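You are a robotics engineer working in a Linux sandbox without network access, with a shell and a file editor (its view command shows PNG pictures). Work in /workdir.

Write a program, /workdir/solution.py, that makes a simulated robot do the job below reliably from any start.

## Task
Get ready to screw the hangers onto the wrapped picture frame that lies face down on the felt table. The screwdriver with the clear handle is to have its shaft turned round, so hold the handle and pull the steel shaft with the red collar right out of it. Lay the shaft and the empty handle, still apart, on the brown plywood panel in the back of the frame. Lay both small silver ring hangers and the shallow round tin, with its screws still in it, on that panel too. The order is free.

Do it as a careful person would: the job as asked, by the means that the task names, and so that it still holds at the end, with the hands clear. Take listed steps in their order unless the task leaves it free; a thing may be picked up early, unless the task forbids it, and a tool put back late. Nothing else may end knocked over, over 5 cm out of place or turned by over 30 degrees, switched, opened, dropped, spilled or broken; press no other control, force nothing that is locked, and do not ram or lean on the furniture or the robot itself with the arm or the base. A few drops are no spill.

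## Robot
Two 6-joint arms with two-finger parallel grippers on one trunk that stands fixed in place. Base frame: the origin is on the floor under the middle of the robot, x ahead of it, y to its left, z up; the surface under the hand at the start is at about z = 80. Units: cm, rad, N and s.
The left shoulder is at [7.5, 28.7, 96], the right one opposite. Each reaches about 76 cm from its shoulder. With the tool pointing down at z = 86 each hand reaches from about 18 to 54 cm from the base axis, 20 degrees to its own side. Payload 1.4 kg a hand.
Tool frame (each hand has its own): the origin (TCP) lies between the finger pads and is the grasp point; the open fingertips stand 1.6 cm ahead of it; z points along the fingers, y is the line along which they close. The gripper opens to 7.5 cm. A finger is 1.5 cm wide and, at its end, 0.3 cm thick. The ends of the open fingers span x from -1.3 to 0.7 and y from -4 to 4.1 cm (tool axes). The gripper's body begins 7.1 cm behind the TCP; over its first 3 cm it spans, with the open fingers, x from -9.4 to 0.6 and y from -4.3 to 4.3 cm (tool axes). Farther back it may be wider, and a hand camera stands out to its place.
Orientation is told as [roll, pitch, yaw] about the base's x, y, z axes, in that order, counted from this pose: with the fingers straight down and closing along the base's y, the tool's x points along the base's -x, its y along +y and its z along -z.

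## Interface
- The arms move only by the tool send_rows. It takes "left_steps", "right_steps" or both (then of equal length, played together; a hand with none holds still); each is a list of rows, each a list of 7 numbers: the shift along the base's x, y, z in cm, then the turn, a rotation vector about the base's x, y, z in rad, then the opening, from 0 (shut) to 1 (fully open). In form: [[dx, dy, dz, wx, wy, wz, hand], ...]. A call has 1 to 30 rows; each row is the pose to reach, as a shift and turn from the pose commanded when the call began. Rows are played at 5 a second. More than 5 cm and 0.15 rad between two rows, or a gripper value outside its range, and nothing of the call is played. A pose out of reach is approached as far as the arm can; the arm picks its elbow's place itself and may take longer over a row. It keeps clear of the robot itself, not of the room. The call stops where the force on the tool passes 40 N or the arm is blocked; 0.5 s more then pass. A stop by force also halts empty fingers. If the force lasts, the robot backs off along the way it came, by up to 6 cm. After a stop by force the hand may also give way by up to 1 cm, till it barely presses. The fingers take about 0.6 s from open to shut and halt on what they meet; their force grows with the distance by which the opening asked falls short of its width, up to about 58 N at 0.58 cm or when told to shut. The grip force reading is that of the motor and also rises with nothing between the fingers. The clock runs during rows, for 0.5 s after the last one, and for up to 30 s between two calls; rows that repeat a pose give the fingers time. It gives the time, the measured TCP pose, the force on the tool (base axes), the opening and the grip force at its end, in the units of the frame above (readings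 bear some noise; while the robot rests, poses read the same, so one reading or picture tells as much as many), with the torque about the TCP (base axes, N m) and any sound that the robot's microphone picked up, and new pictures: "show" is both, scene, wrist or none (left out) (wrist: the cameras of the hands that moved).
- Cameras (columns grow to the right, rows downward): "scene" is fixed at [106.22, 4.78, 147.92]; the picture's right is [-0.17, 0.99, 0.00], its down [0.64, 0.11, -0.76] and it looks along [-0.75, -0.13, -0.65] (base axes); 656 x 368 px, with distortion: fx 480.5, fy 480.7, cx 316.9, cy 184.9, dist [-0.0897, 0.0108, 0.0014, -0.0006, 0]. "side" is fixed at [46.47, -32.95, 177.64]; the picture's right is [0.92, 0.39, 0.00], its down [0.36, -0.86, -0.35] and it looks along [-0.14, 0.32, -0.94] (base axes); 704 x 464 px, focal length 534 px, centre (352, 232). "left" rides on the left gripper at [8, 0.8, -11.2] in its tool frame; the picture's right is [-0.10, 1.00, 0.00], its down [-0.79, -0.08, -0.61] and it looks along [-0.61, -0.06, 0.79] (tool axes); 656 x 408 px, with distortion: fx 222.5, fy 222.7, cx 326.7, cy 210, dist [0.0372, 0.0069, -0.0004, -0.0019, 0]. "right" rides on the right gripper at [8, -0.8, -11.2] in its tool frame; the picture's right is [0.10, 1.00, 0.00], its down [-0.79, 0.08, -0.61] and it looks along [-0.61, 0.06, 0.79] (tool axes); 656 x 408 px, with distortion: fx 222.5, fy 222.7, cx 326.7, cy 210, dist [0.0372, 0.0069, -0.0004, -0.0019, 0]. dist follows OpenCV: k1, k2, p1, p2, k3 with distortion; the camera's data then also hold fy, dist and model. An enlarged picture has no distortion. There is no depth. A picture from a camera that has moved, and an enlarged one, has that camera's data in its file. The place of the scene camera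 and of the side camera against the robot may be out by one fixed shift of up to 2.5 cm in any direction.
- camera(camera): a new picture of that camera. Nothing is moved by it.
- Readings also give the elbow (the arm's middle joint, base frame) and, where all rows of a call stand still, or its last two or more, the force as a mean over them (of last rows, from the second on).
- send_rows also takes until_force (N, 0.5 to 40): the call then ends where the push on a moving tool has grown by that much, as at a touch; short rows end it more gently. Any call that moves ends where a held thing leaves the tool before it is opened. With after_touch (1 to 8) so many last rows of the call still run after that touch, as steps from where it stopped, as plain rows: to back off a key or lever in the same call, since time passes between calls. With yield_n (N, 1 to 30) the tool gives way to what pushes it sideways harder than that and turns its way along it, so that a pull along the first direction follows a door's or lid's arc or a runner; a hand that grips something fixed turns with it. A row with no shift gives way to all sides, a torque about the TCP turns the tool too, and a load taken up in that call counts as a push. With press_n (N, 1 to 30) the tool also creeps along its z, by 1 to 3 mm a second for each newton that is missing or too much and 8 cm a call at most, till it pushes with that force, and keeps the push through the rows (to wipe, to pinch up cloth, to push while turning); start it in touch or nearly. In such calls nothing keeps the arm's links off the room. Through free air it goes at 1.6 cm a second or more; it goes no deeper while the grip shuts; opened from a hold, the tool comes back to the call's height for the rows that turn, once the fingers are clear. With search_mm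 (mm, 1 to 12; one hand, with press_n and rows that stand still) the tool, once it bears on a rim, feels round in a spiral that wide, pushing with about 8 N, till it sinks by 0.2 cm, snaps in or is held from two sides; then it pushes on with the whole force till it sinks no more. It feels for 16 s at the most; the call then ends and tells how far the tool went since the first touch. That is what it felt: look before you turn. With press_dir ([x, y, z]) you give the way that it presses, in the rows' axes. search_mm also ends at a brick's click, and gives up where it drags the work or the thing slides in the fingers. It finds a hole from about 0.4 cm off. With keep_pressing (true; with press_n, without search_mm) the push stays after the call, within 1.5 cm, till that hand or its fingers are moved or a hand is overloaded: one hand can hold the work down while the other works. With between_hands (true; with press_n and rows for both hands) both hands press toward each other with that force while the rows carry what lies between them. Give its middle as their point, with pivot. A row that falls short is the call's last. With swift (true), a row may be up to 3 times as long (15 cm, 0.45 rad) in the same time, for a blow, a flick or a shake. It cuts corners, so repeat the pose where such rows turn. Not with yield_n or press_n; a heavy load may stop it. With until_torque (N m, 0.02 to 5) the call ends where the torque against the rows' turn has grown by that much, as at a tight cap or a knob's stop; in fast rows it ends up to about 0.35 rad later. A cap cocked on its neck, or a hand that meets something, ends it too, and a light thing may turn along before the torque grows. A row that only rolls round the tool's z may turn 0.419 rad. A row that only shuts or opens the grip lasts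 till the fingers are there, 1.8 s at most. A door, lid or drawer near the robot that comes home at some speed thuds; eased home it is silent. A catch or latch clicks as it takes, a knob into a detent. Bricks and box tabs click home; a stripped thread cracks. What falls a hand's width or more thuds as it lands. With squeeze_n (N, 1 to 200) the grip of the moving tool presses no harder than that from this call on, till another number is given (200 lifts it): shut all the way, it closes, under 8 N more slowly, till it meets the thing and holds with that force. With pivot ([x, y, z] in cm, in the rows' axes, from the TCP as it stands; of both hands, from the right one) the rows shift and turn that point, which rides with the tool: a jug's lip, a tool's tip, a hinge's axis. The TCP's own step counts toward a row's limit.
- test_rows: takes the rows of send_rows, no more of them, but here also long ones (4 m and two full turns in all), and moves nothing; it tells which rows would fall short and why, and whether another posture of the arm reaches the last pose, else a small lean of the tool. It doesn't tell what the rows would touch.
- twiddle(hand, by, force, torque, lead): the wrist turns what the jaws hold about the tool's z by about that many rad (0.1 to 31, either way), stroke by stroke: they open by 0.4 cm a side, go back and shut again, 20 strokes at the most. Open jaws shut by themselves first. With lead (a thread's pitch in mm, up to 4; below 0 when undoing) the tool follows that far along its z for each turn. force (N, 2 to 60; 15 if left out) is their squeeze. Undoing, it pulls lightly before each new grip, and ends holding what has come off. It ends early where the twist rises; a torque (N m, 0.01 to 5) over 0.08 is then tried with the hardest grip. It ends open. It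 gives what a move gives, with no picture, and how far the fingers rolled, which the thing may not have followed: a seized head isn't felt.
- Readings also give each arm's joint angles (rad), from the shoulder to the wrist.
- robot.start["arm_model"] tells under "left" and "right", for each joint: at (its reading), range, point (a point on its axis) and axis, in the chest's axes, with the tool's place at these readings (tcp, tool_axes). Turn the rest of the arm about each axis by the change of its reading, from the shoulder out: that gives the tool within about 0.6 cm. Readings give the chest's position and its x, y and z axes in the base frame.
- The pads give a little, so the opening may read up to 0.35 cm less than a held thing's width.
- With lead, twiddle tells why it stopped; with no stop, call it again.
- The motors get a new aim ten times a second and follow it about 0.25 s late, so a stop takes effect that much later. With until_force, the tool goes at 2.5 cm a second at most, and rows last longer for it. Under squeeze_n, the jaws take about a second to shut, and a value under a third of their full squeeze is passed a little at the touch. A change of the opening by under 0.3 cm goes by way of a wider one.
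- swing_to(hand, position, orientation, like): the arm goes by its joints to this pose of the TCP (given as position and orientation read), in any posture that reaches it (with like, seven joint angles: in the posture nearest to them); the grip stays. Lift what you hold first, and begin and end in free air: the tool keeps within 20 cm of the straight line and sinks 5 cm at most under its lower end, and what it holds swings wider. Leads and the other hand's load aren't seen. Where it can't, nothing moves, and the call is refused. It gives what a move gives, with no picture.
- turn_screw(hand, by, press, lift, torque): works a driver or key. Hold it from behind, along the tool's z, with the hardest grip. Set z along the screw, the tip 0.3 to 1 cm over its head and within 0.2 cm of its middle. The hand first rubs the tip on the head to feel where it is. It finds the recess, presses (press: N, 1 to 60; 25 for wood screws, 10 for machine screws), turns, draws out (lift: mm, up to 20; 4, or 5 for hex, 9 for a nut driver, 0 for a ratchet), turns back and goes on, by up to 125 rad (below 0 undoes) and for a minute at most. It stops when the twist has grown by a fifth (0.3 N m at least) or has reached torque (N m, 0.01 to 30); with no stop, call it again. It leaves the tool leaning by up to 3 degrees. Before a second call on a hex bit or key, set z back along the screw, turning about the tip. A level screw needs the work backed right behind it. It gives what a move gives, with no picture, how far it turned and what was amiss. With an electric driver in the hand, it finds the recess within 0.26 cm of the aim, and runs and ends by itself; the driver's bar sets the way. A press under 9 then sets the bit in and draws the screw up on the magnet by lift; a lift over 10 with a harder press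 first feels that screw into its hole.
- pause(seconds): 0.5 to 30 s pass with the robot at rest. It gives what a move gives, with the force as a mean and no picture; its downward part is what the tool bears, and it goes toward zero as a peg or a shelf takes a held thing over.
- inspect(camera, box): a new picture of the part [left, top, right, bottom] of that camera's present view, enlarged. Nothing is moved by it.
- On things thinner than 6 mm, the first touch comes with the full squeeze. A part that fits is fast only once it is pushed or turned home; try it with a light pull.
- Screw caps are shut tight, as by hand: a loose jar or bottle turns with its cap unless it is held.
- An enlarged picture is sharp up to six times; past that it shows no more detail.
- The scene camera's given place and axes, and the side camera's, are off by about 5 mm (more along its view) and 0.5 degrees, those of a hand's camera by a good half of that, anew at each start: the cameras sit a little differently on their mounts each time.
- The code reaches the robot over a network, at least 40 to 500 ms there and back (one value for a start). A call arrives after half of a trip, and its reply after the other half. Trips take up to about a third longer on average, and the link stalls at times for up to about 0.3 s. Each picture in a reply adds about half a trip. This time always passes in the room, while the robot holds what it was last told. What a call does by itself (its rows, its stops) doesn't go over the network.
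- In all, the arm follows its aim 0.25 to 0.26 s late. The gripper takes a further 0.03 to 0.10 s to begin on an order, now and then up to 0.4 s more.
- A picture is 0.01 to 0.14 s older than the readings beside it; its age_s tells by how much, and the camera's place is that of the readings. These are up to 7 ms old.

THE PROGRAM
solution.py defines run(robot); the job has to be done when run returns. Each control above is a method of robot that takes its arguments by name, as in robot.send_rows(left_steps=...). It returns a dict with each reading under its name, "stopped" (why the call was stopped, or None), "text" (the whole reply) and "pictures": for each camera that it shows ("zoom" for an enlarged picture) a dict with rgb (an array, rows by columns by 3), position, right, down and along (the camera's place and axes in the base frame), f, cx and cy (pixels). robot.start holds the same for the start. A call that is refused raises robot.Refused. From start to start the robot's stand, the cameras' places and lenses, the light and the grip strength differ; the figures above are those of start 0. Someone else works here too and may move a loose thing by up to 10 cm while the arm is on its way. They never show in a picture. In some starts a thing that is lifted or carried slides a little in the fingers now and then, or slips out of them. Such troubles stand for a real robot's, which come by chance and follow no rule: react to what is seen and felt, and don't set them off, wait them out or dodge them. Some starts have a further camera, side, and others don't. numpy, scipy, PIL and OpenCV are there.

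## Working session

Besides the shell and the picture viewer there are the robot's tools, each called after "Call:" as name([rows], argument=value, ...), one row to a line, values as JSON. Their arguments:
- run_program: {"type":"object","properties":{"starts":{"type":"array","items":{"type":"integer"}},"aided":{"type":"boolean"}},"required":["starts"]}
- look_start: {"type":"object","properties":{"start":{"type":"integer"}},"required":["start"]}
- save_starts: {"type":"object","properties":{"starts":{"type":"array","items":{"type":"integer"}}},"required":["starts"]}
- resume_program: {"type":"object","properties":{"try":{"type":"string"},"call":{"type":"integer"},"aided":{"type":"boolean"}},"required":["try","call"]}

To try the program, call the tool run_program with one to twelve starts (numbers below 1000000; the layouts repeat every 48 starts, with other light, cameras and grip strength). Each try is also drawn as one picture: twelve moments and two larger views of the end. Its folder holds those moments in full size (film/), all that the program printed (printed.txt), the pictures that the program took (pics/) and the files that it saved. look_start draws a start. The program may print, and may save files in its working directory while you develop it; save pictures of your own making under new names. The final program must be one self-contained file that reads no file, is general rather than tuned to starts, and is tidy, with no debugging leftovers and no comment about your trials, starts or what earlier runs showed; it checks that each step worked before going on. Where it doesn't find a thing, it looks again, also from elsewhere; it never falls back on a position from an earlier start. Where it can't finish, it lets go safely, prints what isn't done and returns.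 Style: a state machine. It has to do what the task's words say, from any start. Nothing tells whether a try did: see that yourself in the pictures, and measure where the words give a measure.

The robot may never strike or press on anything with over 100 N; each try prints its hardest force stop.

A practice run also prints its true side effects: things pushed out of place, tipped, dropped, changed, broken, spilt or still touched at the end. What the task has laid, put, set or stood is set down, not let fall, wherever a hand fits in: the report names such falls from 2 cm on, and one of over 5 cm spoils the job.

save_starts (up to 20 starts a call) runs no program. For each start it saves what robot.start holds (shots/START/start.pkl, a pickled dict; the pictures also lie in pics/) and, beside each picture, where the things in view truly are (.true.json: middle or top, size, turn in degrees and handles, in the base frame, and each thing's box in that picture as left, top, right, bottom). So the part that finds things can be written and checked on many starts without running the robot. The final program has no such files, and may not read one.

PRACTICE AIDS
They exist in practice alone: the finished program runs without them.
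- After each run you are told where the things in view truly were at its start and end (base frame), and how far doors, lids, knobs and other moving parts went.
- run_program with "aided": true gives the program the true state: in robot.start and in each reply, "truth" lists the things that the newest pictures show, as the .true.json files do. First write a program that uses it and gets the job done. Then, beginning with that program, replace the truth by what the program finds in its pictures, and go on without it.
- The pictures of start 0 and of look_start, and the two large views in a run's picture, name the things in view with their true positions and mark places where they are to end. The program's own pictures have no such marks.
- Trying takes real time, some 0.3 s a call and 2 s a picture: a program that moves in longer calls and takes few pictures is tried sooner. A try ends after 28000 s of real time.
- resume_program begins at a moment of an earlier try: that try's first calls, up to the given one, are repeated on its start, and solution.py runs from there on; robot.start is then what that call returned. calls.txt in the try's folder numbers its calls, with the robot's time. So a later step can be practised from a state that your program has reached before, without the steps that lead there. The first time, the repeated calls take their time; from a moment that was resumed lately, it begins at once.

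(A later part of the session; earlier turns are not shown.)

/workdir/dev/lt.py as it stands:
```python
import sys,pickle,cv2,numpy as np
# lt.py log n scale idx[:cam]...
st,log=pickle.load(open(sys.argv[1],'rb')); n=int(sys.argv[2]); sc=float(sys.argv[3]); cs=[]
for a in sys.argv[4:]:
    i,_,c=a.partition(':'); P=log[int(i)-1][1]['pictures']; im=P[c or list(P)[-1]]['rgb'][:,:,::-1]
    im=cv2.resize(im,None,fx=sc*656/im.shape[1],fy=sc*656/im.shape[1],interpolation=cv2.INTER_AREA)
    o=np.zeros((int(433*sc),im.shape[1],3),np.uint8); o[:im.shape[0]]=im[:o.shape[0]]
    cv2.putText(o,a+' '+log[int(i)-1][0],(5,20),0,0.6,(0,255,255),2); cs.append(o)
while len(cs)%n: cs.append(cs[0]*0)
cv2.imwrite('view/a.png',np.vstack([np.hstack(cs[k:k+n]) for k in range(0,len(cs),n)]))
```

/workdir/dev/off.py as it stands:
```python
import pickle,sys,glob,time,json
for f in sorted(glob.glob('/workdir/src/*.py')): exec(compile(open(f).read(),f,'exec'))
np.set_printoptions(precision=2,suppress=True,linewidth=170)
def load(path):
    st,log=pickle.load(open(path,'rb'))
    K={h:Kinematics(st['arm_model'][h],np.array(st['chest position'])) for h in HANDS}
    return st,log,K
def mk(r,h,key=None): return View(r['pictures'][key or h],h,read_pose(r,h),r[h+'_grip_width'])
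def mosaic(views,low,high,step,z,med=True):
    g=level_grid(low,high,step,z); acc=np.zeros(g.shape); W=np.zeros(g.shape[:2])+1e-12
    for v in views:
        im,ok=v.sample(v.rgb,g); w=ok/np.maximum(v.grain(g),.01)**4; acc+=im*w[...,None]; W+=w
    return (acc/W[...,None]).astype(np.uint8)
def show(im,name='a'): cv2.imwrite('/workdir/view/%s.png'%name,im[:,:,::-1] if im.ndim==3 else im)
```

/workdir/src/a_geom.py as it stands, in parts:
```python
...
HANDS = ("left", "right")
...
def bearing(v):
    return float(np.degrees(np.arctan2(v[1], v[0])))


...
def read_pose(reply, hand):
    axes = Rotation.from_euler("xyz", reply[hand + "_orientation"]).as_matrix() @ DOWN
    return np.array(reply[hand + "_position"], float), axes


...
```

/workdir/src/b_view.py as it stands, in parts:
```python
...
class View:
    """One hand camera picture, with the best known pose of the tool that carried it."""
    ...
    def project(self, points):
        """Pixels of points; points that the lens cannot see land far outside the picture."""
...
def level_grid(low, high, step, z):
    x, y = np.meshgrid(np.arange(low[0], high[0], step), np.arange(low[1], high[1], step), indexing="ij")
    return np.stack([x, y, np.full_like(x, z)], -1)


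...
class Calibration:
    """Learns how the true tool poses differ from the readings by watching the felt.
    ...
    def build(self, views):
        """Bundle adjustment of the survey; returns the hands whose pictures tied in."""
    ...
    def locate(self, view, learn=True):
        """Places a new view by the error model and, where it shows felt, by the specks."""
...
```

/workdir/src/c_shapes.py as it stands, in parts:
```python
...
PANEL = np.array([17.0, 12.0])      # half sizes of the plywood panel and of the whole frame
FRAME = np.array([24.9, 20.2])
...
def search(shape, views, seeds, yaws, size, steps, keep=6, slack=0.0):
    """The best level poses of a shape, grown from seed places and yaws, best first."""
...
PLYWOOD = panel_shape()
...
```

```bash
cd /workdir; cat runs/005_start1/trace.txt | cut -c1-200; cat runs/005_start1/printed.txt | head -20
```

```text
  #1  right t 2.0 n 7 [33.4, -32.13, 98.58] F [-4.2, 1.0, -1.3] w 7.49 0.0 
  #3  left t 4.3 n 8 [42.17, 5.17, 93.19] F [-6.8, 1.1, 0.5] w 7.51 0.1 
  #5  left t 8.2 n 16 [41.57, -4.24, 94.61] F [-5.2, 6.8, -3.1] w 7.51 0.0 
  #7  left t 10.1 n 6 [40.18, 1.85, 96.43] F [0.5, -0.7, -2.1] w 7.51 0.1 
  #9  left t 12.8 n 10 [40.52, 15.95, 99.67] F [0.1, -0.5, -2.1] w 7.51 0.1 
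  #11  left t 15.3 n 9 [22.2, 30.07, 104.25] F [1.6, -1.3, 1.7] w 7.51 0.0 
  #12  right t 17.9 n 10 [44.24, -27.72, 96.5] F [-4.2, -1.3, -1.5] w 7.49 0.1 
  #14  right t 20.6 n 10 [51.6, -17.75, 94.69] F [-3.8, -0.8, 0.1] w 7.49 0.0 
  #16  right t 24.5 n 16 [46.54, -13.97, 95.7] F [1.5, 0.5, 1.2] w 7.49 0.1 
  #18  right t 26.6 n 7 [38.11, -13.07, 95.37] F [4.4, 0.7, 1.3] w 7.49 0.1 
  #20  right t 29.1 n 9 [36.49, -11.84, 99.6] F [-4.0, -3.3, -1.9] w 7.49 0.0 
  #22  right t 31.0 n 6 [37.27, 2.37, 96.88] F [-5.1, -5.3, -1.7] w 7.49 0.0 
['left', 'right', 'right', 'left', 'left', 'left', 'left', 'right', 'right', 'right', 'right', 'right', 'right']
[-0.07 -0.19  1.77]
[ 0.7  -0.09  1.55]
panel [51.25 21.75 82.  ] 0.7201866791462793
driver [58.37 -6.77 81.15] 0.9542513147064368
  #24  right t 43.9 n 6 [39.97, 15.18, 90.68] F [0.3, 0.3, 0.5] w 7.49 0.0 
tip [ 0.72 -0.04  1.57]
roll -6
  #27 hover right t 47.5 n 14 [57.67, -12.6, 85.56] F [7.9, 1.9, -0.5] w 4.2 0.1 
driver [58.44 -6.22 81.15] 0.8314924836158752
  #29 hover right t 49.0 n 2 [58.41, -12.08, 85.7] F [-8.5, -2.1, -1.1] w 4.2 0.1 
  #30 hover right t 50.0 n 2 [58.17, -12.14, 84.89] F [1.5, -0.8, 1.8] w 4.2 0.0 
  #31 hover right t 51.0 n 2 [57.98, -12.08, 84.58] F [-9.3, -3.1, -1.7] w 4.2 0.1 
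left 0.3665134679132553
  #32 down right t 52.6 n 5 [58.12, -12.3, 82.18] F [-9.2, -0.8, 0.5] w 4.2 0.1 
err [ 0.1  -0.16  0.05]
err [ 0.16 -0.12  0.15]
  #34 grip right t 54.7 n 3 [58.09, -12.31, 82.2] F [-5.5, -1.2, 0.5] w 2.21 54.2 
err [ 0.13 -0.15  0.15]
  #36 lift right t 57.0 n 6 [58.12, -12.32, 85.88] F [-4.4, 0.2, -1.4] w 2.16 54.1 
  #38 carry right t 63.3 n 25 [38.93, 15.7, 85.68] F [3.3, 4.4, -1.8] w 2.16 54.4 
  #40 Lnear left t 66.0 n 10 [44.86, 25.65, 95.34] F [-4.4, 0.0, -1.4] w 7.51 0.0 
tip [-0.18 -0.06  1.83]
  #43 Lnear left t 68.6 n 9 [47.47, 24.74, 91.44] F [0.0, -0.3, 2.1] w 3.51 0.1 
  #45 Lnear left t 69.9 n 3 [48.08, 21.62, 88.12] F [0.6, 1.5, 1.5] w 3.51 0.0 
inhand 0.7207714808930381 [-0.16 -0.35 -0.84] [ 0.99  0.12 -0.  ] [ 0.99  0.15 -0.01]
inhand 0.5847057685731859 [-0.33 -0.19 -0.47] [ 1.    0.08 -0.05] [ 0.99  0.15 -0.01]
inhand 0.603941292234678 [ 0.01 -0.53 -0.93] [0.98 0.17 0.06] [ 0.99  0.15 -0.01]
inhand 0.5482269611359262 [-0.42  0.04 -0.34] [1.  0.1 0. ] [ 0.99  0.15 -0.01]
  #47 Lnear left t 71.4 n 3 [47.65, 20.45, 86.51] F [-2.0, 0.8, 0.4] w 3.51 0.0 
  #48 Lnear left t 72.4 n 2 [47.95, 20.66, 86.62] F [-2.8, -0.3, -0.5] w 3.51 0.0 
  #49 Lnear left t 73.3 n 2 [47.92, 20.56, 86.65] F [-0.5, -0.2, -1.9] w 3.51 0.1 
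  #50 Lin left t 74.9 n 5 [48.1, 18.55, 84.77] F [0.2, -0.7, 2.3] w 3.51 0.0 
  #51 Lin left t 75.9 n 2 [48.27, 18.46, 84.73] F [-0.7, 0.2, 1.3] w 3.51 0.0 
  #52 Lin left t 76.9 n 2 [48.3, 18.49, 84.71] F [-3.1, -1.6, 2.5] w 3.53 0.0 
  #53 Lin left t 77.9 n 2 [48.44, 18.48, 84.73] F [-4.7, -0.6, 2.1] w 3.53 0.0 
0.25246407135991733
  #56 Lgrip left t 79.5 n 3 [48.4, 18.45, 84.48] F [-2.6, 0.1, 1.8] w 0.49 54.6 
  #58 pull left t 80.5 n 2 [48.51, 18.39, 84.45] F [-4.3, -1.0, 2.2] w 0.49 54.0 
     R [38.99 15.61 85.71] [2.8, 3.3, -1.9] 2.18
  #59 pull left t 81.5 n 2 [48.79, 18.32, 84.48] F [-5.6, -1.2, 2.1] w 0.49 54.2 
     R [39.11 15.58 85.69] [2.9, 2.9, -1.9] 2.18
  #60 pull left t 82.5 n 2 [49.05, 18.18, 84.47] F [-6.7, -1.5, 2.0] w 0.49 53.9 
     R [39.23 15.48 85.7 ] [4.1, 2.8, -2.3] 2.18
  #61 pull left t 83.5 n 2 [49.25, 18.09, 84.48] F [-6.6, -2.2, 2.5] w 0.49 54.2 
     R [39.33 15.47 85.72] [2.5, 2.8, -1.9] 2.18
  #62 pull left t 84.5 n 2 [49.6, 17.96, 84.53] F [-4.5, -1.3, 1.3] w 0.49 54.1 
     R [39.62 15.35 85.76] [3.2, 2.5, -2.0] 2.18
  #63 pull left t 85.4 n 2 [49.77, 17.93, 84.51] F [-6.8, -1.7, 1.6] w 0.49 53.8 
     R [39.78 15.32 85.84] [3.7, 3.7, -2.7] 2.18
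  #64 pull left t 86.4 n 2 [50.08, 17.8, 84.57] F [-8.8, -1.5, 1.7] w 0.49 54.3 
     R [40.02 15.23 85.84] [4.6, 3.2, -2.9] 2.18
  #65 pull left t 87.4 n 2 [50.41, 17.7, 84.6] F [-9.5, -3.4, 2.3] w 0.49 54.1 
     R [40.3  15.16 85.91] [5.0, 3.5, -3.0] 2.17
  #68 pull left t 89.2 n 5 [56.71, 19.28, 84.45] F [-5.8, -0.2, 1.3] w 0.49 53.6  heard: pop
```

View /workdir/runs/005_start1/film.png

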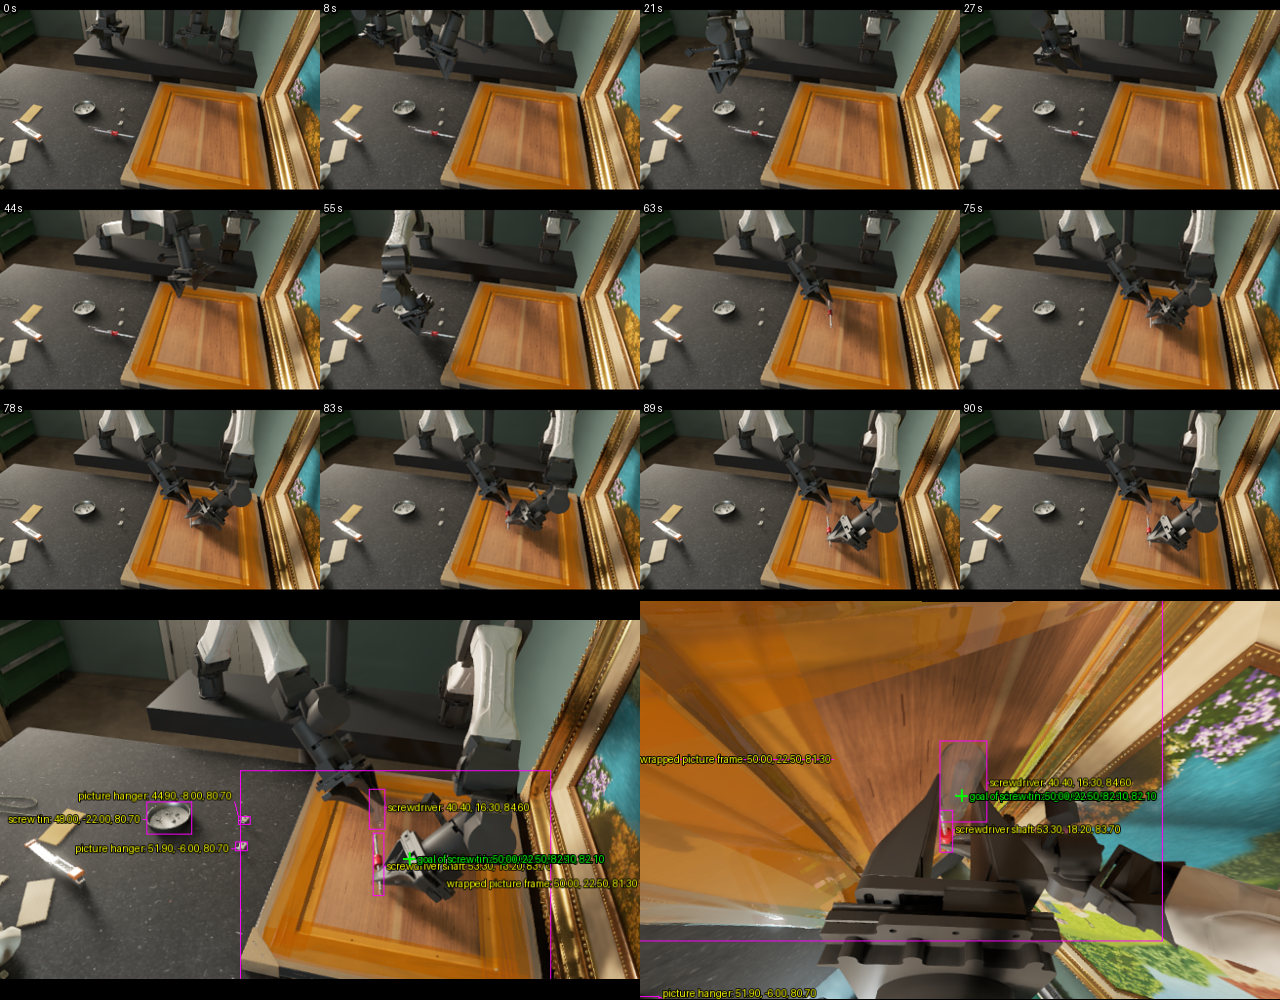

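```bash
cd /workdir; python dev/lt.py runs/005_start1/log.pkl 3 0.75 28 35 39 44 46 54 57 66 67 69 70 71; python - <<'E'
import pickle
st,log=pickle.load(open('runs/005_start1/log.pkl','rb'))
print(log[67][1]['text'])
for i in (55,64,67): 
    r=log[i][1]; print(i+1,r['left_position'],r['left_orientation'],r['right_position'],r['right_orientation'])
E
```

```text
time: 89.2
left_position: [56.71, 19.28, 84.45]
left_orientation: [-0.81, -0.052, 0.351]
left_ft_force: [-5.8, -0.2, 1.3]
left_torque: [-0.1, 0.11, -0.01]
left_grip_width: 0.49
left_grasp_force: 53.6
left_joint angles: [-0.038, 0.963, 0.0, 1.171, 0.651, 0.826, 0.431]
left_elbow: [29.75, 30.84, 111.2]
right_position: [39.65, 15.55, 86.01]
right_orientation: [0.864, -0.286, -0.211]
right_ft_force: [3.5, 3.1, -0.9]
right_torque: [-0.02, -0.03, -0.09]
right_grip_width: 2.16
right_grasp_force: 53.3
right_joint angles: [0.798, 0.709, 0.0, 1.676, -0.113, 1.319, 0.995]
right_elbow: [19.25, -16.15, 116.21]
left joints allow a turn about the tool's z of: [2.443, -1.571]
chest position: [-0.0, -0.01, 96.01]
chest axes: [[1.0, 0.0, 0.0], [0.0, 1.0, 0.0], [0.0, 0.0, 1.0]]
heard: pop
56 [48.4, 18.45, 84.48] [-0.813, -0.059, 0.377] [38.92, 15.62, 85.72] [0.847, -0.285, -0.181]
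65 [50.41, 17.7, 84.6] [-0.829, 0.009, 0.332] [40.3, 15.16, 85.91] [0.857, -0.293, -0.236]
68 [56.71, 19.28, 84.45] [-0.81, -0.052, 0.351] [39.65, 15.55, 86.01] [0.864, -0.286, -0.211]
```

View /workdir/view/a.png

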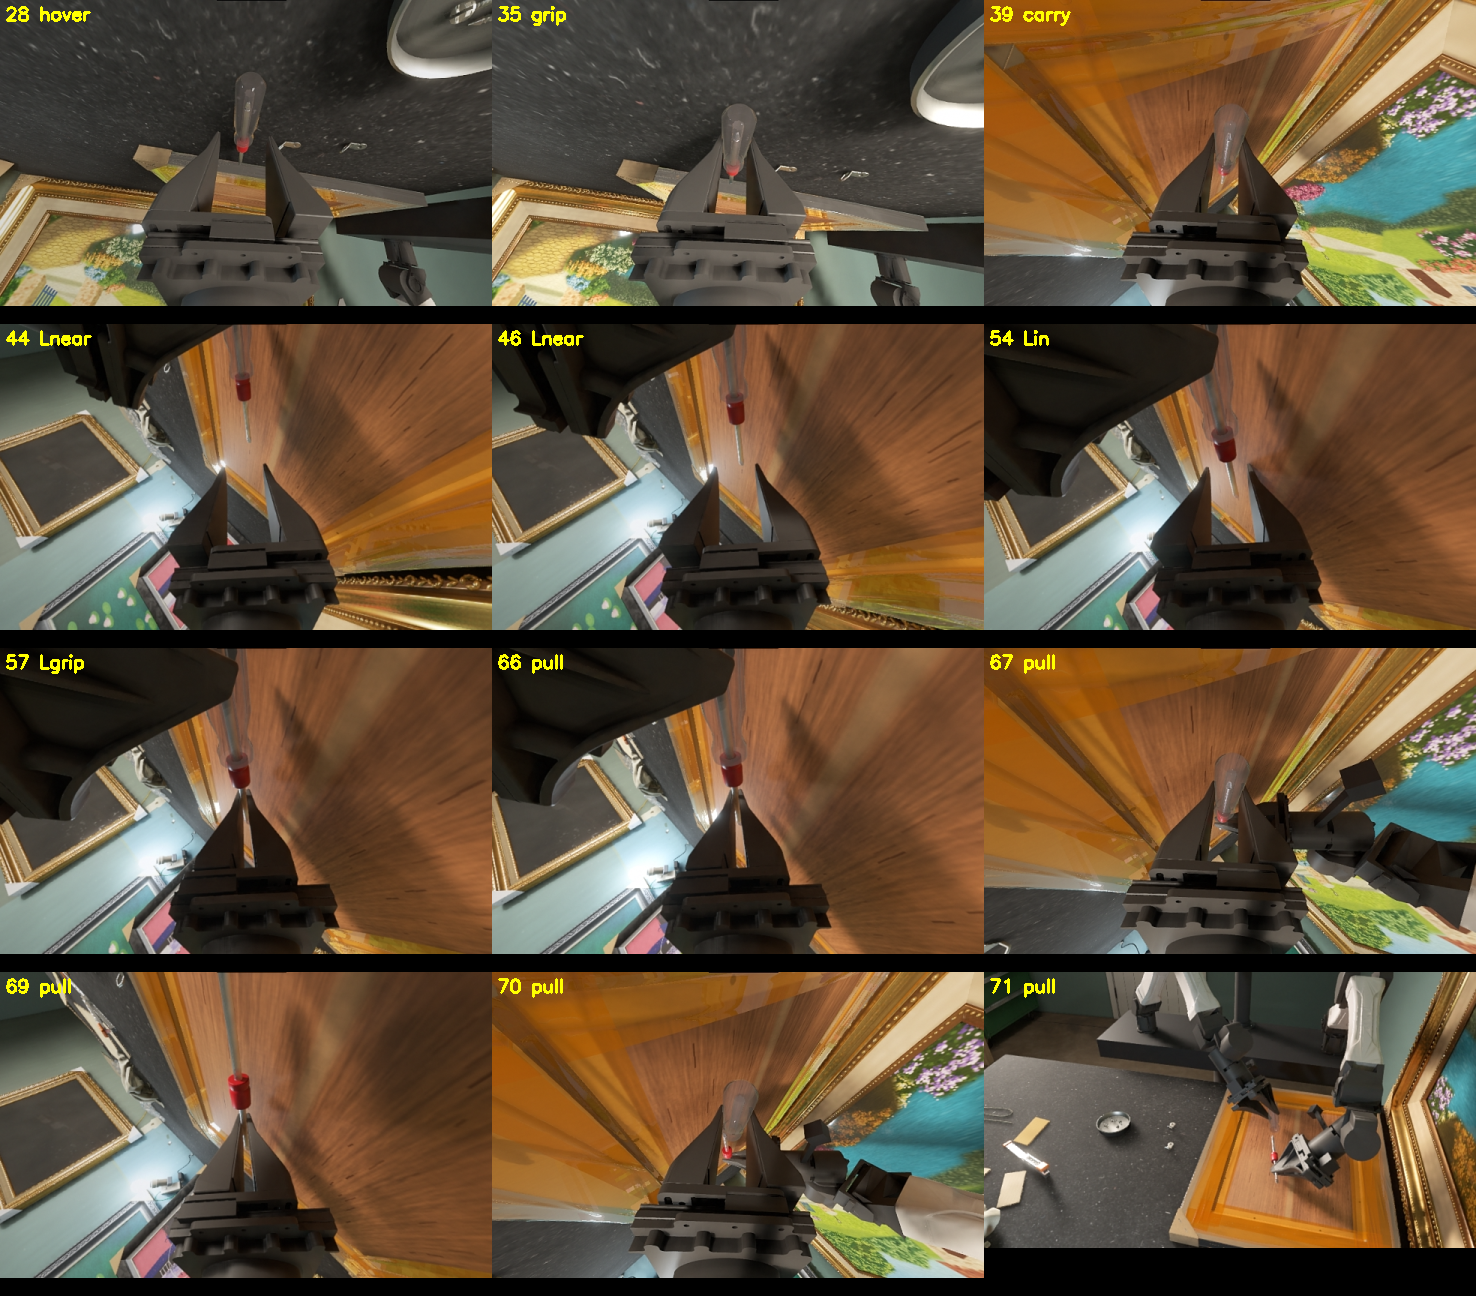

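```bash
cd /workdir; cat > dev/t7.py <<'E'
exec(open('/workdir/dev/off.py').read())
st,log,K=load('runs/005_start1/log.pkl')
V=[mk(st,h) for h in HANDS]
last=None
def views(idx):
    out=[];last=st
    for i,(t,r) in enumerate(log,1):
        if 'left_position' in r: last=r
        if i in idx:
            h=r['args']['camera']; k=list(r['pictures'])[-1]
            out.append(View(r['pictures'][k],h,read_pose(last,h),last[h+'_grip_width']))
    return out
V+=views([i for i,(t,r) in enumerate(log,1) if r['call']=='camera' and i<24])
C=Calibration(K); C.build(V)
W=views([25,41,44,46,54,57,69,39])
for v in W: C.locate(v,False)
pickle.dump((C,V,W),open('dev/c5.pkl','wb'))
E
python dev/t7.py; cat > dev/t8.py <<'E'
exec(open('/workdir/dev/off.py').read())
C,V,W=pickle.load(open('dev/c5.pkl','rb'))
A=V+[W[0],W[2]]
(pp,pa),s=search(PLYWOOD,A,level_grid((30,-10),(66,40),2,82.1).reshape(-1,3),np.arange(-40,41,8.),15,(1,0.5,0.25,0.12),2,0.35)[0]; print(pp,bearing(pa[:,0]),s)
ims=[]
for v in (V[6],V[-1],W[0],W[2]):
    im=v.rgb.copy()
    for (x,y),z,c in ((PANEL,0.0,(0,255,0)),(FRAME,0.5,(0,255,255)),(FRAME,-2.1,(255,0,255))):
        t=np.linspace(-1,1,25); P=np.vstack([np.c_[x*t,0*t+y*s,0*t+z] for s in(-1,1)]+[np.c_[0*t+x*s,y*t,0*t+z] for s in(-1,1)])
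        for u in v.project(pp+P@pa.T): cv2.circle(im,tuple(int(round(a)) for a in u),1,c,-1)
    ims.append(im)
show(np.vstack([np.hstack(ims[:2]),np.hstack(ims[2:])]))
E
python dev/t8.py
```

```text
[51.13 21.87 82.  ] -1.8716621307606893 0.687134566341388
```

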